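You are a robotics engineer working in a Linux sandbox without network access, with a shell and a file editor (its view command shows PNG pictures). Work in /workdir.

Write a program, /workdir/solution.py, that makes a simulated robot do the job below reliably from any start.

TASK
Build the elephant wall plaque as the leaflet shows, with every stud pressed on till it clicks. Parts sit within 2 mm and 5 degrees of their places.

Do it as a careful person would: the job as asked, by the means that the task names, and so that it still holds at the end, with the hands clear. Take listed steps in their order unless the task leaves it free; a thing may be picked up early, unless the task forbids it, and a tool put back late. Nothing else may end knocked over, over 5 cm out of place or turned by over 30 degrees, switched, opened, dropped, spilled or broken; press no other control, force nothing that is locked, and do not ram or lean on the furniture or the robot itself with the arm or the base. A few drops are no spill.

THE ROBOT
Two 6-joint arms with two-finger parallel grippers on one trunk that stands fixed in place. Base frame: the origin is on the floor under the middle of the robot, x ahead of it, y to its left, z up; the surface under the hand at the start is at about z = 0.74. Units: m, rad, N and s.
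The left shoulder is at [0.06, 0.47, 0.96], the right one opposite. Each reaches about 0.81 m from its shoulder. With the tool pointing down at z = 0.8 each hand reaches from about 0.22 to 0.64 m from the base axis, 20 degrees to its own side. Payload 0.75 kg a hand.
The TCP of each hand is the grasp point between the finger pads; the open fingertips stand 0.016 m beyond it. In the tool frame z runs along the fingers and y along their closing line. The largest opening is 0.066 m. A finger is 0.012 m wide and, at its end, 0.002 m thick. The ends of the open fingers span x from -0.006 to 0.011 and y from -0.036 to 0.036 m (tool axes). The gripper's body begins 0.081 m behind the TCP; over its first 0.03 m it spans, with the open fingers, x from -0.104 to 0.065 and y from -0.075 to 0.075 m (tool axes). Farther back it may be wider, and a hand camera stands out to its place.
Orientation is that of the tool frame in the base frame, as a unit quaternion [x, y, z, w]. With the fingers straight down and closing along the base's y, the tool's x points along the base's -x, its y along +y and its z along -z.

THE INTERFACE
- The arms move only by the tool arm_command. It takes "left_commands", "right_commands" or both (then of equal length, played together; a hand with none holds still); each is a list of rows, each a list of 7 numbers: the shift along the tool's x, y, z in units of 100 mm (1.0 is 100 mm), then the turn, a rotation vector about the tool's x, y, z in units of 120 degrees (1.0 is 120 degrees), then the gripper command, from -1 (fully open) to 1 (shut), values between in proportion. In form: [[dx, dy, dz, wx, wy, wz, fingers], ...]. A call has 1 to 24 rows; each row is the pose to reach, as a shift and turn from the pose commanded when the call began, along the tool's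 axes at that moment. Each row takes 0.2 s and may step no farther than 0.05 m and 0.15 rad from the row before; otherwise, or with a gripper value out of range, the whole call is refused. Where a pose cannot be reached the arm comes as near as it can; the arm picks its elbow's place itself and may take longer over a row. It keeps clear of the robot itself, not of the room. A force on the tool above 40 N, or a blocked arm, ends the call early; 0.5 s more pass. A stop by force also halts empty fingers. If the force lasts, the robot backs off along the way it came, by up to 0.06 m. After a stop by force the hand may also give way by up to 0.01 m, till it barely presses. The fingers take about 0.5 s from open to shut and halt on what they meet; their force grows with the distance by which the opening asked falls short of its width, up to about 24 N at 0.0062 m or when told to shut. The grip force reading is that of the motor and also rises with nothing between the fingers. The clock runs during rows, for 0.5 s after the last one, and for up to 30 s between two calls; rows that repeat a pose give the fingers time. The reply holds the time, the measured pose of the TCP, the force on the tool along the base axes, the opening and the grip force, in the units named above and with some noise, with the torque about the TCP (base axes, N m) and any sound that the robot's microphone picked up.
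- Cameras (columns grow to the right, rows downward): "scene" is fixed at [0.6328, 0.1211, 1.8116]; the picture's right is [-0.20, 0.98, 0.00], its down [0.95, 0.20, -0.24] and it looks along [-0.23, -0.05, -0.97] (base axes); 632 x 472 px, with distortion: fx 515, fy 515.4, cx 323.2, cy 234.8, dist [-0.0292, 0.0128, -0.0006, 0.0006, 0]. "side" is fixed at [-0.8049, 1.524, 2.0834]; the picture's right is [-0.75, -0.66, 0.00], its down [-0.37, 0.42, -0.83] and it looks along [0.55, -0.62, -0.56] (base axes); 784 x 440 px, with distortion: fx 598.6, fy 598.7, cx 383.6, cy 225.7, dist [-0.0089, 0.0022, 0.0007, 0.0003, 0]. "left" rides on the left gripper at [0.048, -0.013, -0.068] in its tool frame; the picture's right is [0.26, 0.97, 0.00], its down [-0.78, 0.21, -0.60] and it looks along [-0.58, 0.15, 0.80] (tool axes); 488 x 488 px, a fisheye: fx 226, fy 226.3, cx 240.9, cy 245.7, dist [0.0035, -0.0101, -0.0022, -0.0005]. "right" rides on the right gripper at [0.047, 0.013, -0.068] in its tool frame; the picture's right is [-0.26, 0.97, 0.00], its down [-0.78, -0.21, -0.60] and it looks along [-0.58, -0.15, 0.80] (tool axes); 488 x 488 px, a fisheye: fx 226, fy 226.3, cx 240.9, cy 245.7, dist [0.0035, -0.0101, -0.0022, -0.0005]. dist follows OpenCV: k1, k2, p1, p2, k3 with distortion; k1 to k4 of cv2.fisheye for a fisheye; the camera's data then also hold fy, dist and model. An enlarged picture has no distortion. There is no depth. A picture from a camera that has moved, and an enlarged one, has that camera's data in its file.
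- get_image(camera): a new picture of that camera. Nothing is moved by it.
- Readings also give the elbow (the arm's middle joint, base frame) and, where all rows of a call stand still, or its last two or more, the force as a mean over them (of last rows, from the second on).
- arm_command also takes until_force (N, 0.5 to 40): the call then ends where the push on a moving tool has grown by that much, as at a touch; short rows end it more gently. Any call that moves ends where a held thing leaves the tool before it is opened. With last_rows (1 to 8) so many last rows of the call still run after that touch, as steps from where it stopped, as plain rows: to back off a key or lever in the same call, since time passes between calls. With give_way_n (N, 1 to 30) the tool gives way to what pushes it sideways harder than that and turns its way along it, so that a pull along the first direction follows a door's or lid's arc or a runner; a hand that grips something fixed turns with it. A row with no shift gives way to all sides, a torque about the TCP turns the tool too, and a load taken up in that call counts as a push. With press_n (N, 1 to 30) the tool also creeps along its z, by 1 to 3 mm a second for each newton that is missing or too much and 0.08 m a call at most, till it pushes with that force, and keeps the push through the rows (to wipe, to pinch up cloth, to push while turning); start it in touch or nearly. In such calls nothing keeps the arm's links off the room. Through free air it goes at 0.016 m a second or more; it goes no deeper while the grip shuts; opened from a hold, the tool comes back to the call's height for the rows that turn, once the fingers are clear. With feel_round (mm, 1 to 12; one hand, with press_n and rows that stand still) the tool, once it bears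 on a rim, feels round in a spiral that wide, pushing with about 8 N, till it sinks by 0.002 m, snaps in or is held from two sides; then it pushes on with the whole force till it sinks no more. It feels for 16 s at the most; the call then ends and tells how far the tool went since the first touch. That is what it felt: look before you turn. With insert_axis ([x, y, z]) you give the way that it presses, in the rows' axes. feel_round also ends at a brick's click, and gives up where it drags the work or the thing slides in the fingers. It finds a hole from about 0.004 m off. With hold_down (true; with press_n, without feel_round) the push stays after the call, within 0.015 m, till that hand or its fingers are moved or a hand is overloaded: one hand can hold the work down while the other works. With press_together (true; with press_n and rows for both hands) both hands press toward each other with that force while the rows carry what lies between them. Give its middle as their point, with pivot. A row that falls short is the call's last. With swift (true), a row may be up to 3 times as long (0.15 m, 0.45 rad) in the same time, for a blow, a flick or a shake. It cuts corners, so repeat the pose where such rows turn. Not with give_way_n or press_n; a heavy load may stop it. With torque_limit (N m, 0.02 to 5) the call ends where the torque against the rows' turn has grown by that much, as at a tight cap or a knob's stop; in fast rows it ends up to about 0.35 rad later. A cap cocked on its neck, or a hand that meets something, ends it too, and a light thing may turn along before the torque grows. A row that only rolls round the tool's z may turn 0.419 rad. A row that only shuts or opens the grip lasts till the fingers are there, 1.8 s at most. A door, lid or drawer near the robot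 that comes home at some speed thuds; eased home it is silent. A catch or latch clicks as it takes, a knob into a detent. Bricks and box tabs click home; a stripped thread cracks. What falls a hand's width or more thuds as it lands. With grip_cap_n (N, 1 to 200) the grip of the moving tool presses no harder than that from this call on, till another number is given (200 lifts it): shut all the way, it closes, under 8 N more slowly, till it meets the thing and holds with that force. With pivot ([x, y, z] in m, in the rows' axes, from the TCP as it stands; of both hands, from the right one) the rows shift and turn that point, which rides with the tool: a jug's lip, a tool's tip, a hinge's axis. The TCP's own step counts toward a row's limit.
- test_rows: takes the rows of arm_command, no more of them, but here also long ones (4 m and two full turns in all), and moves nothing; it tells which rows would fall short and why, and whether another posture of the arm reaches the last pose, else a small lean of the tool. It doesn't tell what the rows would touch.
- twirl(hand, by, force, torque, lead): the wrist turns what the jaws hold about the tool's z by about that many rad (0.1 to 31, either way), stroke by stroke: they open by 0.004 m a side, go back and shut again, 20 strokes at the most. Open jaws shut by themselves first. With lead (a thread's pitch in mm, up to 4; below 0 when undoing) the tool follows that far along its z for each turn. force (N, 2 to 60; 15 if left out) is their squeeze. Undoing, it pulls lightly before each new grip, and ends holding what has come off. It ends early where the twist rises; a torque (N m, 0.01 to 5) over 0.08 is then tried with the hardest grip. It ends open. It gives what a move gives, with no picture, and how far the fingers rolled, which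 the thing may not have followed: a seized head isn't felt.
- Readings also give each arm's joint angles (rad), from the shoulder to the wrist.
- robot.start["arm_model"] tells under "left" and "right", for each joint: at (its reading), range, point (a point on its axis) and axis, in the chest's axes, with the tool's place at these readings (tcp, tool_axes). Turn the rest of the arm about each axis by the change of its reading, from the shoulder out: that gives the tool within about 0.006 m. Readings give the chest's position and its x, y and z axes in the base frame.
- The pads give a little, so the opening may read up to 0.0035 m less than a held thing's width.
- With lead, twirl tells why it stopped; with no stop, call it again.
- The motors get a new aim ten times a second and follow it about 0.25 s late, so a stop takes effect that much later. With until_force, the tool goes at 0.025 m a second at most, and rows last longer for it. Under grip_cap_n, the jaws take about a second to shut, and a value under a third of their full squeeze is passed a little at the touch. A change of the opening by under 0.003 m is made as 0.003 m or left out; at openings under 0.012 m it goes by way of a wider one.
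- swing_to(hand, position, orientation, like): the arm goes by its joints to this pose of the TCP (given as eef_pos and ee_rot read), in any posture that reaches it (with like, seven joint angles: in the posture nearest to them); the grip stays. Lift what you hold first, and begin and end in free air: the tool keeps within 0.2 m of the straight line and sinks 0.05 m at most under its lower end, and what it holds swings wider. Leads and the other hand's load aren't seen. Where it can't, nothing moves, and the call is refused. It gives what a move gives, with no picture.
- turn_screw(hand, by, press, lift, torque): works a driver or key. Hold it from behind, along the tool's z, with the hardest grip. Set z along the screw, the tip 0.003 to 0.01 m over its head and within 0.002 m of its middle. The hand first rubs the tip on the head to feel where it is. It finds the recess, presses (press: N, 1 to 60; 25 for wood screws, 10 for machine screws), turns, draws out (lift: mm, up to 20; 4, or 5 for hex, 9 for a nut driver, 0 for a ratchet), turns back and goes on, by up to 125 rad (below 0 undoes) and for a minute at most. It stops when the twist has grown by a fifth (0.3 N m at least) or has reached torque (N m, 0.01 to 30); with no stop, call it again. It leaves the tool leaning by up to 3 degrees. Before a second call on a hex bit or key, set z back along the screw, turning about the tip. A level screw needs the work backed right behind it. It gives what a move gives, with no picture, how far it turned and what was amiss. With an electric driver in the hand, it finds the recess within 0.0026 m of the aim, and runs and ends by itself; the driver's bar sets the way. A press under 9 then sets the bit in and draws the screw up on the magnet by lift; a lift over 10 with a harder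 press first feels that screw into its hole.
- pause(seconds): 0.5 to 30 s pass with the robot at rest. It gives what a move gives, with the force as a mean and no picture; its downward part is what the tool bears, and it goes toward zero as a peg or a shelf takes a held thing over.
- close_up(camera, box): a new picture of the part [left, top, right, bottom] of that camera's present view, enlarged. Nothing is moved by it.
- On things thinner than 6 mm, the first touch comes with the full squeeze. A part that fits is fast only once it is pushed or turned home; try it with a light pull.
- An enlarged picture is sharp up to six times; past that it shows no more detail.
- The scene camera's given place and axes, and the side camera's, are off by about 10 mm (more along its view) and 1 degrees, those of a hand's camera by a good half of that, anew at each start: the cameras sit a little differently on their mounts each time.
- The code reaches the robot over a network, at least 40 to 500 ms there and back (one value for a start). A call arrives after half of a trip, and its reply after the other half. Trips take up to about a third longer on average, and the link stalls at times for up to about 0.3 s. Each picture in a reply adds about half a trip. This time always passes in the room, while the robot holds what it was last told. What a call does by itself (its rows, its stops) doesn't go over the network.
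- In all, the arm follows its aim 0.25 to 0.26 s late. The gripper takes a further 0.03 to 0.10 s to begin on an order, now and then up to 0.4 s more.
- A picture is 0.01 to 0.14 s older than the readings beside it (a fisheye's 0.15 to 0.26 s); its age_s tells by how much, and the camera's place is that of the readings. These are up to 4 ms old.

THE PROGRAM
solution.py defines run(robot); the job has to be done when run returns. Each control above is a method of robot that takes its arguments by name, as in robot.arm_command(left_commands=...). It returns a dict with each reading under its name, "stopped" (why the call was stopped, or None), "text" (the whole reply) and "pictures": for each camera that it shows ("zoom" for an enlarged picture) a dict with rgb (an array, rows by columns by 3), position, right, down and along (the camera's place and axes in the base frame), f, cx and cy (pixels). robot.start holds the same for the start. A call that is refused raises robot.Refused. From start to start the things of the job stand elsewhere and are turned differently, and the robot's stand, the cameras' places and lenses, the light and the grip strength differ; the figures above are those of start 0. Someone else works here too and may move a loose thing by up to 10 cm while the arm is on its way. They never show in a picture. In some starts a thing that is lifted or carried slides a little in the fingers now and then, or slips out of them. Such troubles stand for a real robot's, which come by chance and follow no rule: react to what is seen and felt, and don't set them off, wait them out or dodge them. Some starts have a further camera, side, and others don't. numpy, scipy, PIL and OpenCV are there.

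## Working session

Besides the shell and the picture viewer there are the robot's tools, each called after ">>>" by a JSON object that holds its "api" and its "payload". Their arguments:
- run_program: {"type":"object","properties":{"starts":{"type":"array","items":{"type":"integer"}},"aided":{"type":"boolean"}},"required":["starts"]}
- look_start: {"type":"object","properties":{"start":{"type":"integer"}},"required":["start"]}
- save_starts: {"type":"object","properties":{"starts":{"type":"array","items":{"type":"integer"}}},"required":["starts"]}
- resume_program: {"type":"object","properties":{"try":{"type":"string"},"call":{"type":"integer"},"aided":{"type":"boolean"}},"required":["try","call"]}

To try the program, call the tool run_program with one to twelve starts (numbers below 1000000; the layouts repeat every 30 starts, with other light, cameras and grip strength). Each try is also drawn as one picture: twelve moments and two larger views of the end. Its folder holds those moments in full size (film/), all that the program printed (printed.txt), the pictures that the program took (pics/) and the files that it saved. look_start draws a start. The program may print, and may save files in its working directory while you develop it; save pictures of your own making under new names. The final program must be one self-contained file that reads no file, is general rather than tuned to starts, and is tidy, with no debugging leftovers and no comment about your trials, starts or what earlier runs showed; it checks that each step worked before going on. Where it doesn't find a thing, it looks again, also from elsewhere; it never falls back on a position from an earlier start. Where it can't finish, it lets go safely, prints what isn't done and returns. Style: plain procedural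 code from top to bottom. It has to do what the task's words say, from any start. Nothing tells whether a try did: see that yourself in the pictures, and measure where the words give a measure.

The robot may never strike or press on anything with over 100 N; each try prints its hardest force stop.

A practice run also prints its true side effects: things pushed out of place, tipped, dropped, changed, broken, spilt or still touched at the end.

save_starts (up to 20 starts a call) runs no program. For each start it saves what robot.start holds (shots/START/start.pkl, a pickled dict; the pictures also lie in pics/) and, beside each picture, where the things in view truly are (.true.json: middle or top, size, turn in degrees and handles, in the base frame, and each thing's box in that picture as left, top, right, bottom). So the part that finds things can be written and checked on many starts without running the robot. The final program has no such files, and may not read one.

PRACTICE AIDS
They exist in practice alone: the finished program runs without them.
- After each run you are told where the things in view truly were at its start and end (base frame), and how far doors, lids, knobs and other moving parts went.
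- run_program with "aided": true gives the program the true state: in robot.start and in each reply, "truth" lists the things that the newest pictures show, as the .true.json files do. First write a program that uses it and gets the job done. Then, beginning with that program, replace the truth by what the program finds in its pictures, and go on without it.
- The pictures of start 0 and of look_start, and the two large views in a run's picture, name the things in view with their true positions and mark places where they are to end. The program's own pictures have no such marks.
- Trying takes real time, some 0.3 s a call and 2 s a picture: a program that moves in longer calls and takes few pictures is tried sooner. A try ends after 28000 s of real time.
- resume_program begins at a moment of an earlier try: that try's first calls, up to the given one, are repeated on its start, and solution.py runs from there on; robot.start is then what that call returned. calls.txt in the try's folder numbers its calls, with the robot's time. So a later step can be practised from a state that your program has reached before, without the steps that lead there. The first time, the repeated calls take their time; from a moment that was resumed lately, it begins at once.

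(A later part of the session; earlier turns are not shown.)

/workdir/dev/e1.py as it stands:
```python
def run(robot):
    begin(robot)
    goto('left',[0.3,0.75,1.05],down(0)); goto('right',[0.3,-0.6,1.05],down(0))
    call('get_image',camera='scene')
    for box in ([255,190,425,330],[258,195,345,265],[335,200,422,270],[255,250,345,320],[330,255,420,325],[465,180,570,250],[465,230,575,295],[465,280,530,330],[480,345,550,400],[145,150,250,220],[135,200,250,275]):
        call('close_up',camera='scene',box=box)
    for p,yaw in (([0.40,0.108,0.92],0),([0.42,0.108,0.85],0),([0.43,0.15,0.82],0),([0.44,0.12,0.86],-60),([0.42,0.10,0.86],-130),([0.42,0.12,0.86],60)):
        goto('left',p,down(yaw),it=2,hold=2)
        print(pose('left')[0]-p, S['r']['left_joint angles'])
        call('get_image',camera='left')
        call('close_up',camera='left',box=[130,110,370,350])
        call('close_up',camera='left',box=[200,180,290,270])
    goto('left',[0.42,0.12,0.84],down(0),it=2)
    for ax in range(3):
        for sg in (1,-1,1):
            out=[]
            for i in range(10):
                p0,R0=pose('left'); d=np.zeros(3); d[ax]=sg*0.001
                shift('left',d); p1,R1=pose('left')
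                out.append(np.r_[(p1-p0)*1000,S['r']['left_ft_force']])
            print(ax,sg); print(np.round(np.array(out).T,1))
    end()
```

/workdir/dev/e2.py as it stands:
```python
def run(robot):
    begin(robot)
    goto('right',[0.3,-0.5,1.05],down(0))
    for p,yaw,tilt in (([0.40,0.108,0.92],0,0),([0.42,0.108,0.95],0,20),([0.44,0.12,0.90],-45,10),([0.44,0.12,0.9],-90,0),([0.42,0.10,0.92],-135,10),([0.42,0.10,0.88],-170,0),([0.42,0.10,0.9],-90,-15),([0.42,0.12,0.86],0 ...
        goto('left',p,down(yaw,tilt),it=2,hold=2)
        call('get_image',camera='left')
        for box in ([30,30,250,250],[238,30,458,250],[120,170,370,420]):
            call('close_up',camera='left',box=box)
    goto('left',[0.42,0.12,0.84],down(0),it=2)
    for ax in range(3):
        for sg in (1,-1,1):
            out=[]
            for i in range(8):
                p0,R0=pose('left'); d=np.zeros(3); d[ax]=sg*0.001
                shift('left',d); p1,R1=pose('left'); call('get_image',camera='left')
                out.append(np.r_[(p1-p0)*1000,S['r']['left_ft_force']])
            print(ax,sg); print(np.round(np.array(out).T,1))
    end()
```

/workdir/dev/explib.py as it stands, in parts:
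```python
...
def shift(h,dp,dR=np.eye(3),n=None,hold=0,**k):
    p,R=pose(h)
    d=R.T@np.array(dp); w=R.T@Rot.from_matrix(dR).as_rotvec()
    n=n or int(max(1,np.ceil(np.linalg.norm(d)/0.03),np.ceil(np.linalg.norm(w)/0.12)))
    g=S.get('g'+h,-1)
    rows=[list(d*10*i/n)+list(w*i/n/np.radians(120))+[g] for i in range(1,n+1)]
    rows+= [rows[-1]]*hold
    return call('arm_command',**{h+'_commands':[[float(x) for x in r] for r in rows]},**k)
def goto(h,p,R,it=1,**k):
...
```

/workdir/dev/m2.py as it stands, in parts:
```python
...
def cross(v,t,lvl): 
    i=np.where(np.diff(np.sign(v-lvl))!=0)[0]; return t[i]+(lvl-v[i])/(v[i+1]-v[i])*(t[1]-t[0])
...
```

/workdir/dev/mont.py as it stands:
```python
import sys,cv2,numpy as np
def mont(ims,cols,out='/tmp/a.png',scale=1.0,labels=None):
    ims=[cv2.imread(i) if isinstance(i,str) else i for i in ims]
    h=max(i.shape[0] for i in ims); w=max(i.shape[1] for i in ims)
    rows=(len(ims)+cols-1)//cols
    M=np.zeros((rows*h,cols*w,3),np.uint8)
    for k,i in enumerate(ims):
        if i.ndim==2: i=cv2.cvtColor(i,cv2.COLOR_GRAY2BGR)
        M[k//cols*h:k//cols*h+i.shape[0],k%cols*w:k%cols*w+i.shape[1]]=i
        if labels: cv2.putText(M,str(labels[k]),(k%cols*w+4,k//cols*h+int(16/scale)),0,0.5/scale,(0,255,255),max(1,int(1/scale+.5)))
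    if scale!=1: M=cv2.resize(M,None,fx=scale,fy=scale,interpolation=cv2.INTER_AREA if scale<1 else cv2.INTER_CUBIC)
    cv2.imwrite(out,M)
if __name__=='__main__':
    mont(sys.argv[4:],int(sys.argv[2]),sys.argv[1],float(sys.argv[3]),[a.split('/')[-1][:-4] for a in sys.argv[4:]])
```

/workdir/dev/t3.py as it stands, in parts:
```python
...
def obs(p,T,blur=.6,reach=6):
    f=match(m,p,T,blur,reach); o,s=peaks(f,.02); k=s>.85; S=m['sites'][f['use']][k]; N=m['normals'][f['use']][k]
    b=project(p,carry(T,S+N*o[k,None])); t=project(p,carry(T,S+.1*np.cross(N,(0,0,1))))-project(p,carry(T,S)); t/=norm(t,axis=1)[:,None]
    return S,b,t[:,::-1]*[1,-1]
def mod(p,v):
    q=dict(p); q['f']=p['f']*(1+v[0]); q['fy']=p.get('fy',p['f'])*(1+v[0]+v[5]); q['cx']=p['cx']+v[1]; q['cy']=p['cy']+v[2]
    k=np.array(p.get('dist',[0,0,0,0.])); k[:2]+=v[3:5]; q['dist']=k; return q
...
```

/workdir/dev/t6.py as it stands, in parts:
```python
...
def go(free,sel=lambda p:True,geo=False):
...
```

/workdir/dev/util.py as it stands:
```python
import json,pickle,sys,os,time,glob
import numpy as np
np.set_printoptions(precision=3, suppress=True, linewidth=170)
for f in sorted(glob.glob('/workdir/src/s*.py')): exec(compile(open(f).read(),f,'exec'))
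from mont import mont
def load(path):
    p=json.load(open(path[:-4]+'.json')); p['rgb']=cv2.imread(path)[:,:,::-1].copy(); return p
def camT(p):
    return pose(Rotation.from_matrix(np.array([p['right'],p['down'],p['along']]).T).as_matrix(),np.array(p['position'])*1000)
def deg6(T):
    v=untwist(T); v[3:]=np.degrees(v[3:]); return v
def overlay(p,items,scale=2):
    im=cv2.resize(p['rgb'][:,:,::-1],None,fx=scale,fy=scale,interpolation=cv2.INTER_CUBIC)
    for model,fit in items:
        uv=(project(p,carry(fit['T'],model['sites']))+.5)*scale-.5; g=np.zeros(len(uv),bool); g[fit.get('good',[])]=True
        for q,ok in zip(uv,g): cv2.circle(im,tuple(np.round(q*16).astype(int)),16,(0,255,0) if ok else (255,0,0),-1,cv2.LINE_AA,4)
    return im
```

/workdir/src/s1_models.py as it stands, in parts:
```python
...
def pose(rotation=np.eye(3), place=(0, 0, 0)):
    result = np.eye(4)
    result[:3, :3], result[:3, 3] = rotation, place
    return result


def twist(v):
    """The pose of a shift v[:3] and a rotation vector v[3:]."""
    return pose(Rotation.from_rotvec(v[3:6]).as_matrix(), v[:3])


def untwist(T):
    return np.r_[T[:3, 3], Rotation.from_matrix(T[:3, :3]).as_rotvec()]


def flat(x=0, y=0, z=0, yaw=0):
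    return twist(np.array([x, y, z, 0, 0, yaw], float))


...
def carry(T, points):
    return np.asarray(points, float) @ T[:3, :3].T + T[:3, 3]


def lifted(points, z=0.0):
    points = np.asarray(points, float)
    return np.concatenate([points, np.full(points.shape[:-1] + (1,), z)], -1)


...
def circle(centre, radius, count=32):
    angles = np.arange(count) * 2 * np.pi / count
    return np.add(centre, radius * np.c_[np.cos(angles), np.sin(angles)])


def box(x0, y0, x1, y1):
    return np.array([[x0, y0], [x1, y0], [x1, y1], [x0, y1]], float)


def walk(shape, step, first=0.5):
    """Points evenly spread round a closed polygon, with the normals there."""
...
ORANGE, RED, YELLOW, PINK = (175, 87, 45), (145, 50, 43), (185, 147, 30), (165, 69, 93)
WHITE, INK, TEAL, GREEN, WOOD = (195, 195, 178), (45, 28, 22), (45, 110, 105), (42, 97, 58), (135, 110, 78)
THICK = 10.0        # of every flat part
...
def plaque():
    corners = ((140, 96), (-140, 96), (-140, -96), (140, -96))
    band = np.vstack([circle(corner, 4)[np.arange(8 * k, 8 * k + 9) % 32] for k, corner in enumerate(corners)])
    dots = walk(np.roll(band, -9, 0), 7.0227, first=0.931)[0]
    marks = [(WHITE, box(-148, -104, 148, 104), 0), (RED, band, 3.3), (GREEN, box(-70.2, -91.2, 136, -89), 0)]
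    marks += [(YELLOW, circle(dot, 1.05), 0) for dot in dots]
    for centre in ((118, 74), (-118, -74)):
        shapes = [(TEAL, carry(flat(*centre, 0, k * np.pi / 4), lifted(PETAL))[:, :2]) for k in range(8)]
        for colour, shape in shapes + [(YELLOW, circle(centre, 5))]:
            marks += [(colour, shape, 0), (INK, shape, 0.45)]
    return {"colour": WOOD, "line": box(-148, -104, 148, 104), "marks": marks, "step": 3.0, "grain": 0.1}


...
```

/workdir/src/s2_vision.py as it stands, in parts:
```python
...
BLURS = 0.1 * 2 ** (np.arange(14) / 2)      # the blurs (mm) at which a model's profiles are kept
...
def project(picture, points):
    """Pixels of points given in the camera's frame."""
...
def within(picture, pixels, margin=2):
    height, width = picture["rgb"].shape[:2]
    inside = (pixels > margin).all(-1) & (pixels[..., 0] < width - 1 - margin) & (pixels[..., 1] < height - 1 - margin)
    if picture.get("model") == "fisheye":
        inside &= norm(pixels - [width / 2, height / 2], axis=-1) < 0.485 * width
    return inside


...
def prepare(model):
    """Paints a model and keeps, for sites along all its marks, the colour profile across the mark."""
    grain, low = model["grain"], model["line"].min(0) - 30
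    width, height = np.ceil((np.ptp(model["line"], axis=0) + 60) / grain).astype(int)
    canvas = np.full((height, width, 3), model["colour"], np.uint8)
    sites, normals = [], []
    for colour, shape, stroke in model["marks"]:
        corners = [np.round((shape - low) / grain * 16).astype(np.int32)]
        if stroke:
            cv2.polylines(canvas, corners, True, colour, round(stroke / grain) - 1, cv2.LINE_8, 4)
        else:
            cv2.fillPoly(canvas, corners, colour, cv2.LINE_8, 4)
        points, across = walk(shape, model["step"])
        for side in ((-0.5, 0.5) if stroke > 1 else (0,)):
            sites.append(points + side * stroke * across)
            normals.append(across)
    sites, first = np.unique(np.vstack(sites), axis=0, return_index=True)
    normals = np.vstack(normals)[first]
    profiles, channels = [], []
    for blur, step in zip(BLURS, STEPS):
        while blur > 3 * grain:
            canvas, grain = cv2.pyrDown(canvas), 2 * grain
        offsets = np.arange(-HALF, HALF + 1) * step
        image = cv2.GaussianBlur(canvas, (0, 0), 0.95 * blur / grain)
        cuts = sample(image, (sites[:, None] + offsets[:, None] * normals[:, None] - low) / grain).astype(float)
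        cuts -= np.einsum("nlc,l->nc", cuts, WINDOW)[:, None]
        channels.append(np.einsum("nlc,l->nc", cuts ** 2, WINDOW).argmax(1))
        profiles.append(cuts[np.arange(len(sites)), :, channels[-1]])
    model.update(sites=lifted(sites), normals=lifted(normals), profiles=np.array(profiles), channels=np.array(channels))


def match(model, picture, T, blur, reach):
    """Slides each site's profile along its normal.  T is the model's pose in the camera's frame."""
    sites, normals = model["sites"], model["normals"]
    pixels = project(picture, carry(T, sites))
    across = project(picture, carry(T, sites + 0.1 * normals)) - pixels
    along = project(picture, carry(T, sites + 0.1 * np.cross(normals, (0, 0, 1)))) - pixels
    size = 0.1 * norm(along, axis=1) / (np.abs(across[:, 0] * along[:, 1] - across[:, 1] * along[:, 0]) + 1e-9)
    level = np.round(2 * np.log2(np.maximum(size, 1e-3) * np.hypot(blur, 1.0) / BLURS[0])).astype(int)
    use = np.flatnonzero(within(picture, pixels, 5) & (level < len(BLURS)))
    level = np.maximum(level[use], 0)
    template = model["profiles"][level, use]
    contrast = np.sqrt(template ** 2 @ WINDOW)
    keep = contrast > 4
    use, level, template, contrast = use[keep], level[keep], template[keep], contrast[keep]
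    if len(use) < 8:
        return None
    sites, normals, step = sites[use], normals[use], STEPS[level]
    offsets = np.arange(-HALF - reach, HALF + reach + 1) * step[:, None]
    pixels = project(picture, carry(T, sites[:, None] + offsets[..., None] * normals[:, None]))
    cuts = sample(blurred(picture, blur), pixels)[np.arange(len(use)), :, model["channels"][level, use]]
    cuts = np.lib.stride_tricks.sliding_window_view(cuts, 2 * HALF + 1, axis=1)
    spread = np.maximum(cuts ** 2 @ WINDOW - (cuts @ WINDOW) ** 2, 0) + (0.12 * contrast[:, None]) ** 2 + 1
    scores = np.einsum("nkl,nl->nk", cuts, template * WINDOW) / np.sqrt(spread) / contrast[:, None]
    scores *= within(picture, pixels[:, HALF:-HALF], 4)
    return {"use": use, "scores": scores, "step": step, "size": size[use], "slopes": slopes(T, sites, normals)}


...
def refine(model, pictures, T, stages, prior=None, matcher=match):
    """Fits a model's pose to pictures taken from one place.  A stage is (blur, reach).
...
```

View /tmp/a.png

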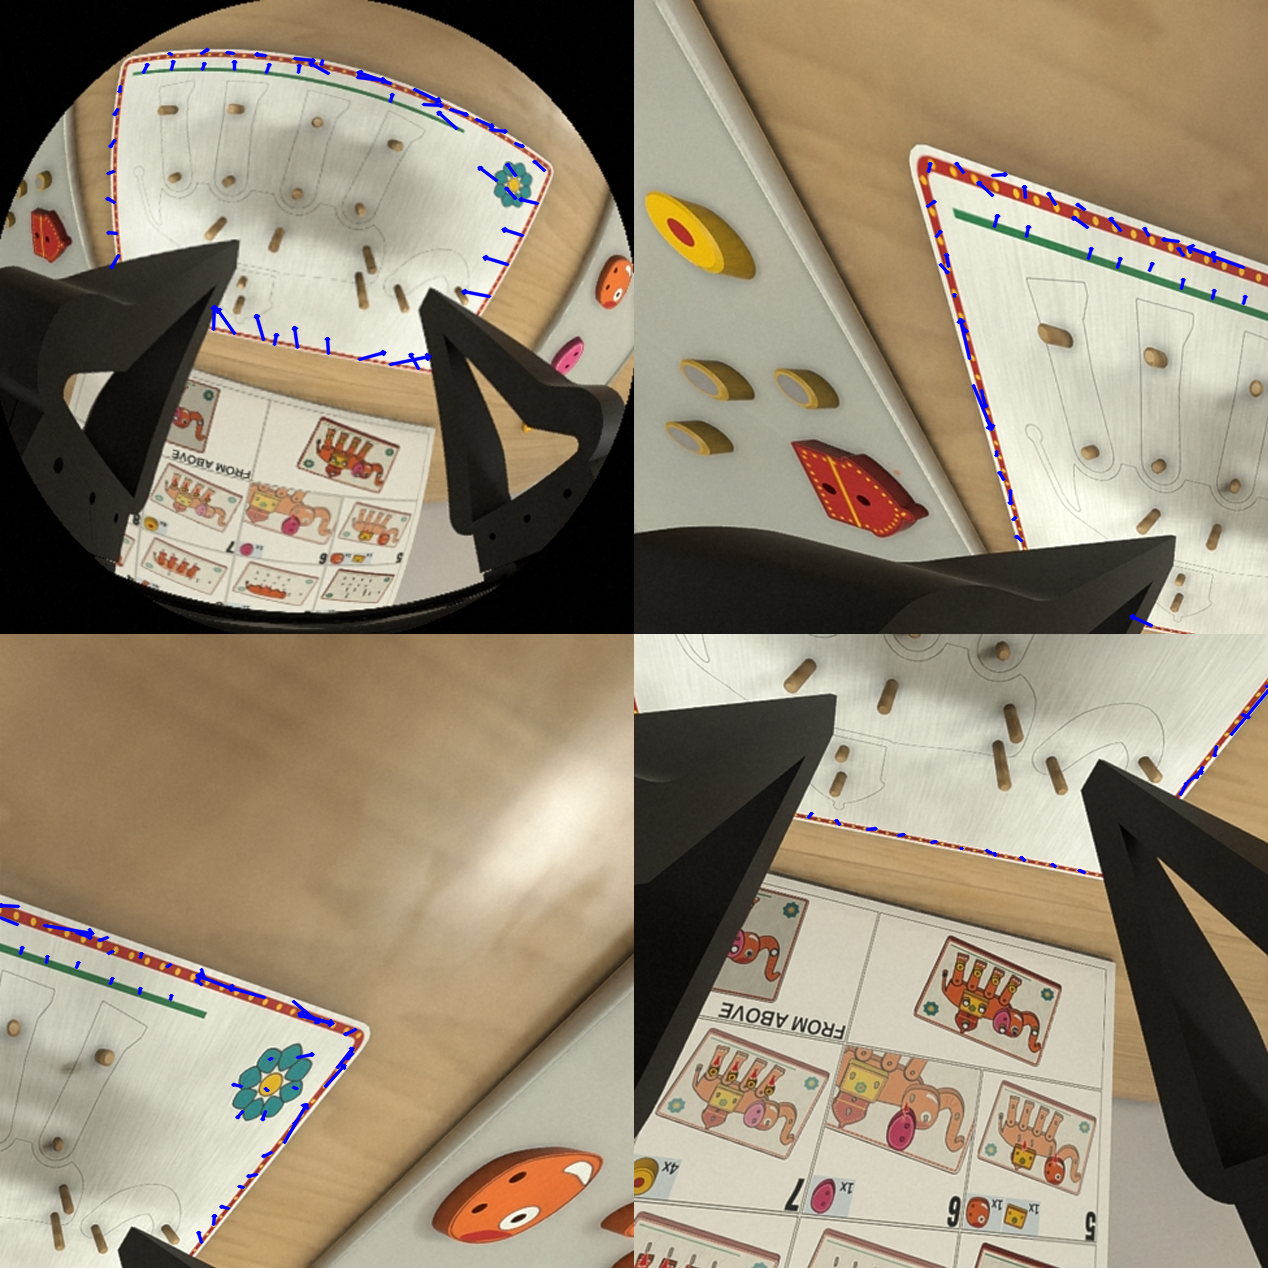

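```bash
cd /workdir/src; python3 - <<'E'
s=open('s1_models.py').read()
s=s.replace('''WHITE, INK, TEAL, GREEN, WOOD = (195, 195, 178), (45, 28, 22), (45, 110, 105), (42, 97, 58), (135, 110, 78)''','''WHITE, INK, TEAL, GREEN, WOOD = (195, 195, 195), (45, 28, 22), (45, 110, 105), (42, 97, 58), (135, 110, 78)''')
s=s.replace('''    dots = walk(np.roll(band, -9, 0), 7.0227, first=0.931)[0]
    marks = [(WHITE, box(-148, -104, 148, 104), 0), (RED, band, 3.3), (GREEN, box(-70.2, -91.2, 136, -89), 0)]
    marks += [(YELLOW, circle(dot, 1.05), 0) for dot in dots]
''','''    dots, across = walk(np.roll(band, -9, 0), 7.0227, first=0.931)
    marks = [(RED, band, 3.3), (GREEN, box(-70.2, -91.3, 136, -89.1), 0)]
''')
s=s.replace('''    return {"colour": WOOD, "line": box(-148, -104, 148, 104), "marks": marks, "step": 3.0, "grain": 0.1}''','''    return {"colour": WHITE, "around": WOOD, "line": box(-148, -104, 148, 104), "marks": marks, "step": 3.0,
            "grain": 0.1, "dots": (dots, across[:, ::-1] * [1, -1])}''')
open('s1_models.py','w').write(s)
s=open('s2_vision.py').read()
s=s.replace('''    canvas = np.full((height, width, 3), model["colour"], np.uint8)
    sites, normals = [], []
    for colour, shape, stroke in model["marks"]:
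        corners = [np.round((shape - low) / grain * 16).astype(np.int32)]
        if stroke:
            cv2.polylines(canvas, corners, True, colour, round(stroke / grain) - 1, cv2.LINE_8, 4)
        else:
            cv2.fillPoly(canvas, corners, colour, cv2.LINE_8, 4)
''','''    canvas = np.full((height, width, 3), model.get("around", model["colour"]), np.uint8)
    dots, lengthwise = model.get("dots", (np.zeros((0, 2)), np.zeros((0, 2))))
    for colour, shape, stroke in ([(model["colour"], model["line"], 0)] + model["marks"]
                                  + [(YELLOW, circle(dot, 1.0), 0) for dot in dots]):
        corners = [np.round((shape - low) / grain * 16).astype(np.int32)]
        if stroke:
            cv2.polylines(canvas, corners, True, colour, round(stroke / grain) - 1, cv2.LINE_8, 4)
        else:
            cv2.fillPoly(canvas, corners, colour, cv2.LINE_8, 4)
    sites, normals = [], []
    for colour, shape, stroke in model["marks"]:
''')
s=s.replace('''    normals = np.vstack(normals)[first]
''','''    normals = np.vstack([np.vstack(normals)[first], lengthwise, lengthwise])
    repeating = np.arange(len(normals)) >= len(sites)
    sites = np.vstack([sites, dots - lengthwise, dots + lengthwise])
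''')
s=s.replace('''    model.update(sites=lifted(sites), normals=lifted(normals), profiles=np.array(profiles), channels=np.array(channels))''','''    model.update(sites=lifted(sites), normals=lifted(normals), repeating=repeating,
                 profiles=np.array(profiles), channels=np.array(channels))''')
s=s.replace('''    use = np.flatnonzero(within(picture, pixels, 5) & (level < len(BLURS)))
''','''    aliased = model["repeating"] & ((reach > 4) | (level > 6))
    use = np.flatnonzero(within(picture, pixels, 5) & (level < len(BLURS)) & ~aliased)
''')
open('s2_vision.py','w').write(s)
E
cd ../dev; cat > t8.py <<'E'
exec(open('t6.py').read().split('fe=lambda')[0])
r=go([],lambda p:'model' not in p); T2=[T@twist(r.x[6*j:]) for j,T in enumerate(Ts)]
exec(open('t3.py').read().split('F=[load')[0]); P='../runs/004_start0/pics/'
F=[];TZ=[]
for j,n in enumerate(range(5,90,7)):
    p=load(P+f'{n:03d}_left.png'); zs=[load(P+f'{n+k:03d}_zoom.png') for k in (1,2,3)]
    f=refine(m,[p],inv(camT(p))@W,[(4,8),(3,8),(2,8),(1.4,8),(1,8),(.6,6),(.6,4)])
    g=refine(m,zs,f['T'],[(1,8),(.6,6),(.6,4),(.6,4)]); F.append(p); TZ.append(g['T'])
    print(n,'%.2f %.2f %.2f %.2f'%(f['share'],np.std(f['miss']),g['share'],np.std(g['miss'])),deg6(inv(g['T'])@f['T']),deg6(inv(g['T'])@T2[j]),deg6(inv(W)@camT(p)@g['T']))
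O=[obs(p,T) for p,T in zip(F,TZ)]
for free in ([],[1,2],[0,1,2],[0,1,2,3,4,5]):
    def res(x):
        v=np.zeros(6); v[free]=x[:len(free)]
        return np.concatenate([((project(mod(p,v),carry(T,S))-b)*n).sum(1) for p,T,(S,b,n) in zip(F,TZ,O)])
    r=least_squares(res,np.zeros(len(free)+1),loss='cauchy',f_scale=.3); print(np.median(np.abs(r.fun)),np.round(r.x,4).tolist())
pickle.dump(TZ,open('TZ.pkl','wb'))
E
python3 t8.py
```

```text
[] rms 0.191 med 0.062 p90 0.194 [] []
5 0.80 0.17 0.73 0.17 [ 0.023 -0.274 -0.656 -0.268 -0.005  0.027] [-0.011 -0.038 -0.035 -0.012  0.041  0.017] [-16.473  -5.256  -0.211  -1.536   1.466   0.841]
12 0.78 0.18 0.72 0.15 [ 0.438 -0.088 -0.181  0.076 -0.102 -0.   ] [ 1.143  5.942 10.708  0.802 -0.5    2.469] [-16.541  -6.834   3.069  -1.878   1.616   0.106]
19 0.91 0.17 0.88 0.11 [ 0.243 -0.322 -0.024 -0.042  0.008 -0.062] [0.048 0.016 0.008 0.081 0.036 0.011] [-13.608   0.727   1.705  -1.534   1.214   0.828]
26 0.85 0.18 0.82 0.12 [-0.221 -0.32  -0.365 -0.019  0.104 -0.047] [ 0.02   0.039  0.078  0.009 -0.039  0.022] [-8.452  3.433 -0.111 -1.747  0.833  0.864]
33 0.92 0.17 0.89 0.14 [-0.201 -0.177 -0.057  0.076 -0.018 -0.05 ] [-0.001  0.038  0.089  0.017 -0.064  0.008] [-5.268  2.975 -0.085 -1.673  0.796  1.265]
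40 0.87 0.17 0.85 0.12 [-0.338  0.169 -0.382  0.049  0.045 -0.015] [-0.014 -0.028  0.005 -0.018 -0.022  0.011] [-0.599 -0.64   0.349 -2.171  0.859  0.888]
47 0.92 0.19 0.90 0.15 [-0.321 -0.258 -0.167 -0.086  0.002 -0.117] [ 0.011  0.011  0.018  0.063 -0.052  0.026] [-6.643  1.731 -1.732 -2.14   0.681  0.401]
54 0.78 0.13 0.70 0.09 [ 0.309 -0.078 -0.307 -0.075 -0.003 -0.014] [-0.067  0.022 -0.011  0.012 -0.027  0.006] [-13.802  -3.636  -0.368  -1.688   1.355   0.956]
61 0.88 0.20 0.83 0.14 [ 0.416  0.123 -0.365  0.119 -0.121 -0.045] [-0.066 -0.079  0.301  0.236  0.043  0.026] [-12.667  -9.801   0.322  -1.934   1.533   0.885]
68 0.90 0.20 0.88 0.11 [ 0.014  0.386 -0.232  0.021 -0.035 -0.04 ] [-0.016  0.002  0.054 -0.095 -0.009 -0.001] [ -5.943 -12.785  -0.849  -2.529   1.261   0.49 ]
75 0.82 0.15 0.79 0.10 [ 0.063  0.269 -0.196  0.007 -0.083 -0.032] [ 0.007 -0.039 -0.047 -0.004  0.032  0.019] [-4.181 -7.545 -1.497 -2.277  1.322  0.961]
82 0.70 0.25 0.66 0.11 [ 0.416  0.023 -0.277  0.102 -0.099 -0.029] [-0.088 -0.612 -4.902  0.342 -1.966  0.212] [-12.884  -6.751   1.612  -1.77    1.669   0.931]
89 0.77 0.24 0.78 0.12 [-0.091 -0.214  0.007 -0.047 -0.062 -0.023] [-0.073 -0.032 -0.03   0.05  -0.023  0.008] [-10.962  -2.049  -0.832  -1.864   1.181   0.947]
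0.21861033958284184 [0.0]
0.11404358996378851 [-0.2583, -0.2233, 0.0]
0.10840891884477095 [-0.0005, -0.2468, -0.2727, 0.0]
0.10923305892520592 [0.0002, -0.2533, -0.3061, -0.0013, 0.0006, -0.0005, 0.0]
```

```bash
cd /workdir/src; cat > s3_kin.py <<'E'

# ---------------------------------------------------------------- the arms' geometry

JOINTS = [0, 1, 3, 4, 5, 6]     # the third of the seven readings is no joint
ARMS = {}


def describe_arm(start, hand):
    model = start["arm_model"][hand]
    chest = pose(np.array(start["chest axes"]).T, 1000 * np.array(start["chest position"]))
    axes = np.array(model["axis"])[JOINTS] @ chest[:3, :3].T
    tool = pose(Rotation.from_matrix(np.array(model["tool_axes"]).T).as_matrix(), 1000 * np.array(model["tcp"]))
    return {"hand": hand, "at": np.array(model["at"])[JOINTS], "range": np.array(model["range"])[JOINTS],
            "points": carry(chest, 1000 * np.array(model["point"])[JOINTS]),
            "axes": axes / norm(axes, axis=1)[:, None], "tool": chest @ tool}


def forward(arm, q):
    """The tool's pose at joint angles q, and the 6 x 6 Jacobian of its shift and turn."""
    T, points, axes = np.eye(4), np.zeros((6, 3)), np.zeros((6, 3))
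    for k in range(6):
        points[k], axes[k] = carry(T, arm["points"][k]), T[:3, :3] @ arm["axes"][k]
        turn = cv2.Rodrigues(arm["axes"][k] * (q[k] - arm["at"][k]))[0]
        T = T @ pose(turn, arm["points"][k] - turn @ arm["points"][k])
    T = T @ arm["tool"]
    return T, np.vstack([np.cross(axes, T[:3, 3] - points).T, axes.T])


def gap(T, goal):
    """The shift and the turn, both along the base's axes, that lead from T to goal."""
    return np.r_[goal[:3, 3] - T[:3, 3], Rotation.from_matrix(goal[:3, :3] @ T[:3, :3].T).as_rotvec()]


def solve(arm, goal, q):
    """The joint angles near q that bring the tool to a pose near the one it has at q."""
    for _ in range(20):
        T, jacobian = forward(arm, q)
        step = np.linalg.solve(jacobian.T @ jacobian + 1e-5 * np.eye(6), jacobian.T @ gap(T, goal))
        q = q + step / max(1, np.abs(step).max() / 0.3)
        if np.abs(step).max() < 1e-6:
            break
    return q


def read_tool(reply, hand):
    return pose(Rotation.from_quat(reply[hand + "_ee_rot"]).as_matrix(), 1000 * np.array(reply[hand + "_eef_pos"]))

E
cd ../dev; cat > k1.py <<'E'
from util import *
L=pickle.load(open('../runs/004_start0/log.pkl','rb')); st=pickle.load(open('../shots/0/start.pkl','rb'))
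a=describe_arm(st,'left'); cmd=read_tool(st,'left'); m=KIT['plaque']; prepare(m); W=flat(438,108,752,np.radians(-89))
files=sorted(glob.glob('../runs/004_start0/pics/*_left.png'))[1:]; k=0; rows=[]; T=None
for name,kw,r,pics in L:
    if name=='arm_command' and 'left_commands' in kw:
        row=np.array(kw['left_commands'][-1]); cmd=cmd@twist(np.r_[row[:3]*100,row[3:6]*np.radians(120)])
        q=np.array(r['left_joint angles'])[JOINTS]; Tm=read_tool(r,'left'); qc=solve(a,cmd,q); qm=solve(a,Tm,q); last=(qc,qm,r)
        if k<14: print((qc-qm)*1000,'|',(qm-q)*1000,gap(forward(a,q)[0],Tm)[:3])
    if name=='get_image':
        p=load(files[k]); k+=1
        if k<=13: continue
        p['cx']-=.25;p['cy']-=.25
        f=refine(m,[p],inv(camT(p))@W if T is None else T,[(4,8),(3,8),(2,8),(1.4,8),(1,8),(.6,6),(.6,4)] if T is None else [(1.4,8),(.6,6),(.6,4),(.6,4)]); T=f['T']
        ct=pose(Rotation.from_matrix(np.array([[.26,.97,0],[-.78,.21,-.6],[-.58,.15,.8]]).T).as_matrix(),[48,-13,-68])
        rows.append(np.r_[last[0],last[1],(W@inv(T)@inv(ct))[:3,3],(camT(p)@inv(ct))[:3,3],read_tool(last[2],'left')[:3,3],deg6(inv(W)@camT(p)@T)[3:]])
rows=np.array(rows); np.save('steps.npy',rows)
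def plot(series,h=150,w=1200):
    ims=[]
    for S in series:
        im=np.full((h,w,3),255,np.uint8); lo=min(s.min() for s in S); hi=max(s.max() for s in S)
        for s,c in zip(S,((255,0,0),(0,0,255),(0,150,0))):
            pts=np.c_[np.linspace(60,w-10,len(s)),(h-8)-(s-lo)/(hi-lo+1e-9)*(h-16)].astype(np.int32); cv2.polylines(im,[pts],False,c,1,cv2.LINE_AA)
            for q in pts: cv2.circle(im,tuple(q),2,c,-1)
        cv2.putText(im,'%.2f'%hi,(0,12),0,.45,0); cv2.putText(im,'%.2f'%lo,(0,h-4),0,.45,0); cv2.line(im,(0,h-1),(w,h-1),0); ims.append(im)
    return ims
c=lambda v:v-v.mean()
mont(plot([[(rows[:,j]-rows[0,6+j])*1000,(rows[:,6+j]-rows[0,6+j])*1000] for j in range(6)]+[[c(rows[:,12+j]),c(rows[:,15+j]),c(rows[:,18+j])] for j in range(3)]+[[c(rows[:,21+j]) for j in range(3)]],h=130),1)
E
python3 k1.py
```

```text
[-0.552  3.849 14.245 -1.04  -5.328 -0.333] | [-0.256  0.832 -2.387 -0.367  2.799 -1.468] [0.172 0.108 0.284]
[-0.18   6.861 11.571 -3.863 -2.753  0.704] | [-0.624  0.96  -0.228  0.407  1.363 -0.256] [-0.002  0.339 -0.411]
[-3.385  0.95   7.451 -1.696 -8.454 -3.182] | [ 0.21   2.071 -4.167  1.224  3.189  0.976] [-0.133 -0.262  0.194]
[ -3.966  -5.826  18.01   -2.331 -12.679  -2.853] | [-0.651  1.522 -1.91   0.439  2.444 -0.208] [ 0.08   0.31  -0.162]
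[  7.072 -21.985  11.177  -3.905  -0.671 -10.072] | [-0.884  1.013 -2.173 -1.108  0.573  1.801] [0.7   0.28  0.064]
[  6.538 -24.588   9.718  -4.659  -3.577  -4.451] | [ 0.788  0.511 -1.365  1.075  1.464  0.501] [-0.422 -0.454  0.145]
[ -0.534 -17.889   6.887  -1.955  -3.365  -8.754] | [ 1.592  1.211 -1.456 -0.485  2.149  1.662] [-0.577 -0.457 -0.2  ]
[ -6.449 -10.942   1.782  -0.155   2.871  -6.593] | [ 0.725 -0.102  0.268 -0.317  1.729  0.114] [-0.514  0.051 -0.029]
[  4.684 -11.079   3.12   -0.941  -2.238 -10.436] | [ 1.014 -0.668  0.06  -1.08  -1.146  0.754] [-0.055 -0.421  0.358]
[ 9.872 -8.388  0.589 -2.042 -1.098 -5.004] | [ 1.522 -0.408  1.909  0.023  0.545  0.165] [-0.932 -0.12  -0.348]
[-6.791 10.43   1.658 -0.513  1.026 -5.601] | [ 0.967 -0.983  2.825  0.413 -0.081  3.096] [-0.902  0.111 -0.322]
[-1.464  2.98   7.387 -4.366 -2.615 -0.9  ] | [ 0.291 -0.232 -0.725  0.869  2.312  0.287] [-0.392 -0.054  0.33 ]
[ -0.103 -18.299   6.111  -5.843  -2.514  11.482] | [ 0.185 -0.133  0.504  0.754  1.766 -0.425] [-0.537  0.126 -0.108]
[  1.197 -15.731   4.273  -3.091  -1.108   5.908] | [ 0.446 -1.433  0.759 -0.411 -0.625  0.751] [-0.124 -0.085  0.501]
[ 3.533  5.37  -0.766 -4.383 -6.044  8.821] | [ 0.873 -0.49  -0.585  0.278  0.236  1.203] [-0.214 -0.474  0.411]
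[ 5.69   9.148 -5.482 -4.449  3.404  5.08 ] | [-0.916  0.799 -1.489 -1.284  1.237 -1.041] [0.583 0.408 0.014]
[  9.995   9.969 -11.395  -3.574   2.295  14.384] | [ 0.792 -1.943  3.133 -1.591 -1.401 -0.577] [-0.382  0.249  0.088]
[ 6.028  7.447 -7.25  -3.66   0.687  7.312] | [-0.061 -1.333  1.054 -1.172 -1.256 -1.603] [0.221 0.145 0.38 ]
[ -2.392 -20.989  12.909  -4.396  -7.243  12.041] | [-0.102  0.256  1.004 -1.159  0.199  0.398] [-0.058  0.42  -0.478]
[ -3.683 -19.956  13.385  -4.952  -5.477   5.231] | [-0.733 -0.218 -1.428  1.603  0.816  0.197] [ 0.242 -0.124  0.583]
[-3.829  6.     6.663 -8.375 -2.253  5.69 ] | [-0.156  0.19   0.974 -0.553  0.946 -0.501] [-0.291  0.488 -0.36 ]
[-3.583  6.97   0.441 -8.316  3.025 -1.01 ] | [ 0.147 -0.639  1.183  0.704 -1.592  0.812] [-0.134 -0.14  -0.003]
[  3.097   3.813  -4.636  -0.412   5.807 -11.202] | [ 1.024 -0.275  0.197 -1.538  0.178  2.208] [-0.238 -0.122  0.094]
[ 5.902 -1.261  5.387  0.368 -5.382 -5.073] | [ 0.403  0.197 -2.628  0.156  2.333 -0.457] [-0.012 -0.377  0.64 ]
[ -0.624 -14.693   5.018  -7.664   1.645  -1.954] | [-0.705 -1.457  0.964 -1.049 -0.487  1.328] [0.294 0.449 0.463]
[ -5.815 -20.04    9.522  -9.355   3.607   1.529] | [ 0.619 -0.599  0.999  0.327 -0.471  1.708] [-0.347 -0.198  0.029]
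[  5.817  -5.632 -10.11   -6.936   7.298   7.762] | [-0.254 -0.506 -0.264  0.421 -1.428  0.963] [ 0.346 -0.261  0.322]
[ 7.171  5.966 -8.282 -2.538  3.867  1.317] | [-0.067 -0.064 -0.309  1.094 -0.544 -0.352] [ 0.038 -0.268  0.118]
[ 5.615  5.704 -5.636 -2.526  1.475 -0.24 ] | [ 0.107  0.574 -0.296  1.1    1.805 -0.197] [-0.415  0.048 -0.212]
```

View /tmp/a.png

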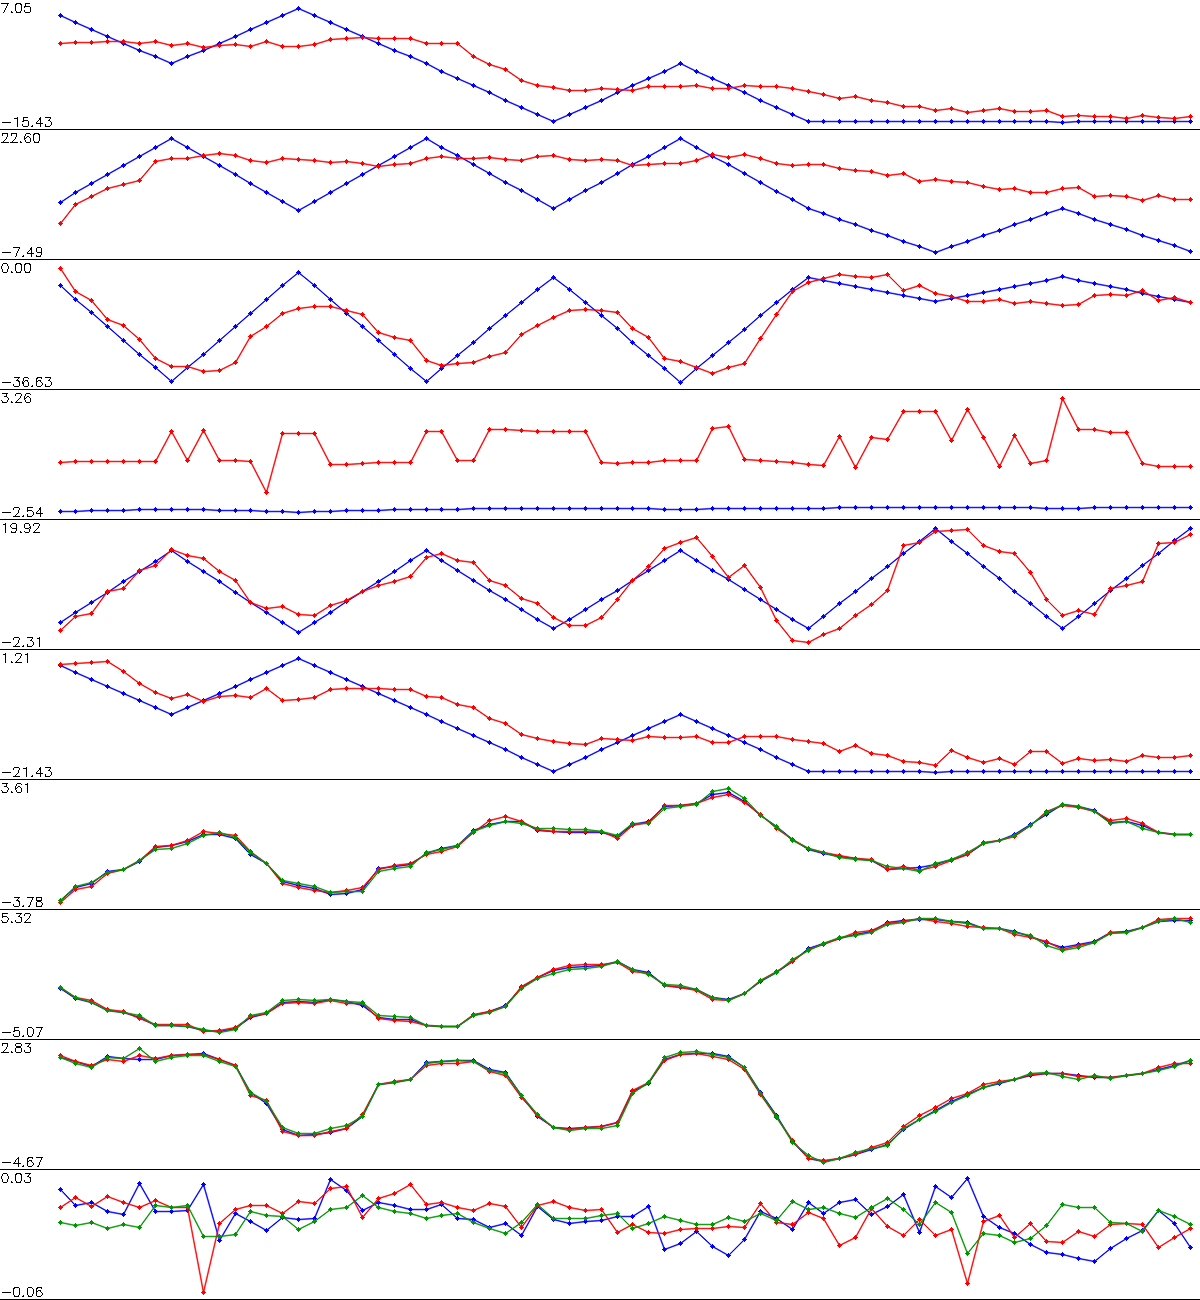

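```bash
cd /workdir; cat > dev/e3.py <<'E'
import pickle
def run(robot):
    a=describe_arm(robot.start,'left'); rng=np.random.default_rng(0); out={}
    S={}
    def state(r):
        q=np.array(r['left_joint angles'])[JOINTS]; T=read_tool(r,'left'); _,J=forward(a,q)
        Wt=np.diag([1/.1]*3+[1/.0008]*3); A=np.vstack([Wt@J,np.eye(6)/.0007]); b=np.r_[Wt@gap(forward(a,q)[0],T),np.zeros(6)]
        S['q']=q+np.linalg.lstsq(A,b,rcond=None)[0]; S['T']=T; S['F']=np.r_[r['left_ft_force'],r['left_ft_torque']]; S['t']=r['clock']
    def rows(qs):
        R=[]
        for q in qs:
            v=untwist(inv(S['cmd'])@forward(a,q)[0]); R.append([float(x) for x in np.r_[v[:3]/100,v[3:]/np.radians(120),-1]])
        S['cmd']=forward(a,qs[-1])[0]; state(robot.arm_command(left_commands=R))
    for name,p in (('mid',[.42,.12,.82]),('far',[.45,.05,.82]),('near',[.3,.45,.82])):
        r=robot.swing_to(hand='left',position=p,orientation=[0,1,0,0]); state(r); S['cmd']=pose(np.diag([-1.,1,-1]),np.array(p)*1000); print(r['text'][:300])
        q0=solve(a,S['cmd'],S['q']); log=[]
        for d in list(range(0,30,2))+list(range(30,-30,-2))+list(range(-30,1,2)):
            qc=q0+d*.001*np.array([1,1,1.5,1,1,1]); rows([qc]); log.append(np.r_[qc,S['q'],S['F'],S['t']])
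        for k in range(4): state(robot.pause(seconds=5)); log.append(np.r_[qc,S['q'],S['F'],S['t']])
        out[name]=np.array(log)
        band=np.array([6,13,8,4,4,7])*.001
        for amp,n in ((1.5,8),(2.5,8),(2.5,16),(4,16)):
            res=[]
            for k in range(8):
                qt=q0+rng.normal(0,.004,6)
                rows([qt+band*amp*(1-i/n)*(-1)**i for i in range(n)]+[qt]); res.append(np.r_[(S['q']-qt)*1000,gap(S['T'],S['cmd'])[:3]])
            res=np.array(res); print(name,amp,n,res.mean(0).round(1),res.std(0).round(2))
    pickle.dump(out,open('out.pkl','wb'))
E
cat src/s0* src/s1* src/s3_kin.py dev/e3.py > solution.py
```

```text
(no output)
```

>>> {"api": "run_program", "payload": {"starts": [0]}}

```text
start 0: the program crashed; ended at 118 s after 75 calls; force stops 0; side effects: none; picture: runs/005_start0/film.png
truly, at the start (base frame, m): elephant plaque middle [0.438, 0.108, 0.765], turned -89.0 degrees; elephant body middle [0.272, 0.463, 0.75], turned -84.0 degrees; elephant trunk middle [0.366, 0.534, 0.75], turned -84.0 degrees; red howdah middle [0.482, -0.125, 0.75], turned -9.0 degrees; elephant head middle [0.378, 0.411, 0.75], turned -84.0 degrees; saddle cloth middle [0.604, 0.491, 0.745], turned -138.0 degrees; elephant ear middle [0.482, 0.421, 0.75], turned -84.0 degrees; elephant leg middle [0.305, -0.146, 0.75], turned -81.0 degrees; elephant leg middle [0.315, -0.201, 0.75], turned -81.0 degrees; elephant leg middle [0.324, -0.256, 0.75], turned -81.0 degrees; elephant leg middle [0.333, -0.311, 0.75], turned -81.0 degrees; mirror stud middle [0.427, -0.127, 0.75], turned -81.0 degrees; mirror stud middle [0.435, -0.17, 0.75], turned -81.0 degrees; mirror stud middle [0.469, -0.204, 0.75], turned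 -9.0 degrees; mirror stud middle [0.449, -0.257, 0.75], turned -81.0 degrees; mirror stud middle [0.456, -0.298, 0.75], turned -81.0 degrees
truly, at the end (base frame, m): elephant plaque middle [0.438, 0.108, 0.765], turned -89.0 degrees; elephant body middle [0.272, 0.463, 0.75], turned -84.0 degrees; elephant trunk middle [0.366, 0.534, 0.75], turned -84.0 degrees; red howdah middle [0.482, -0.125, 0.75], turned -9.0 degrees; elephant head middle [0.378, 0.411, 0.75], turned -84.0 degrees; saddle cloth middle [0.604, 0.491, 0.745], turned -138.0 degrees; elephant ear middle [0.482, 0.421, 0.75], turned -84.0 degrees; elephant leg middle [0.305, -0.146, 0.75], turned -81.0 degrees; elephant leg middle [0.315, -0.201, 0.75], turned -81.0 degrees; elephant leg middle [0.324, -0.256, 0.75], turned -81.0 degrees; elephant leg middle [0.333, -0.311, 0.75], turned -81.0 degrees; mirror stud middle [0.427, -0.127, 0.75], turned -81.0 degrees; mirror stud middle [0.435, -0.17, 0.75], turned -81.0 degrees; mirror stud middle [0.469, -0.204, 0.75], turned -9.0 degrees; mirror stud middle [0.449, -0.257, 0.75], turned -81.0 degrees; mirror stud middle [0.456, -0.298, 0.75], turned -81.0 degrees
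clock: 1.5
left_eef_pos: [0.4174, 0.1203, 0.816]
left_ee_rot: [-0.002, 1.0, 0.004, -0.004]
left_ft_force: [1.0, -1.0, 2.3]
left_ft_torque: [0.05, 0.06, 0.1]
left_gripper_width: 0.0661
left_grip_force: 0.0
left_joint angles: [0.775, 0.686, 0.0, 1.365, 0.002, 1.101, 0.775]
left_elbow: [0.2291, 0.305, 
mid 1.5 8 [ 0.3 21.  11.   0.5 -0.6  0.7  5.  -4.5 13.3] [2.98 1.97 1.88 0.76 3.95 1.52 1.27 1.04 1.21]
Traceback (most recent call last):
  File "solution.py", line 248, in run
    rows([qt+band*amp*(1-i/n)*(-1)**i for i in range(n)]+[qt]); res.append(np.r_[(S['q']-qt)*1000,gap(S['T'],S['cmd'])[:3]])
    ~~~~^^^^^^^^^^^^^^^^^^^^^^^^^^^^^^^^^^^^^^^^^^^^^^^^^^^^^^
  File "solution.py", line 235, in rows
    S['cmd']=forward(a,qs[-1])[0]; state(robot.arm_command(left_commands=R))
                                         ~~~~~~~~~~~~~~~~~^^^^^^^^^^^^^^^^^
Refused: row 2 steps farther than a row can; nothing moved
```

```bash
cd /workdir/dev; cat >> util.py <<'E'
def plot(series,h=150,w=1200):
    ims=[]
    for S in series:
        im=np.full((h,w,3),255,np.uint8); lo=min(s.min() for s in S); hi=max(s.max() for s in S)
        for s,c in zip(S,((255,0,0),(0,0,255),(0,150,0))):
            pts=np.c_[np.linspace(60,w-10,len(s)),(h-8)-(s-lo)/(hi-lo+1e-9)*(h-16)].astype(np.int32); cv2.polylines(im,[pts],False,c,1,cv2.LINE_AA)
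            for q in pts: cv2.circle(im,tuple(q),2,c,-1)
        cv2.putText(im,'%.2f'%hi,(0,12),0,.45,0); cv2.putText(im,'%.2f'%lo,(0,h-4),0,.45,0); cv2.line(im,(0,h-1),(w,h-1),0); ims.append(im)
    return ims
def last(k=1): return sorted(glob.glob('/workdir/runs/*'))[-k]
E
python3 -c "
from util import *
o=pickle.load(open(last()+'/out.pkl','rb'))
mont(plot([[(r[:,j]-r[:,6+j])*1000] for j in range(6) for r in o.values()],h=140,w=520),3)
"
```

```text
Traceback (most recent call last):
  File "<string>", line 3, in <module>
    o=pickle.load(open(last()+'/out.pkl','rb'))
                  ~~~~^^^^^^^^^^^^^^^^^^^^^^^^
FileNotFoundError: [Errno 2] No such file or directory: '/workdir/runs/005_start0/out.pkl'
```

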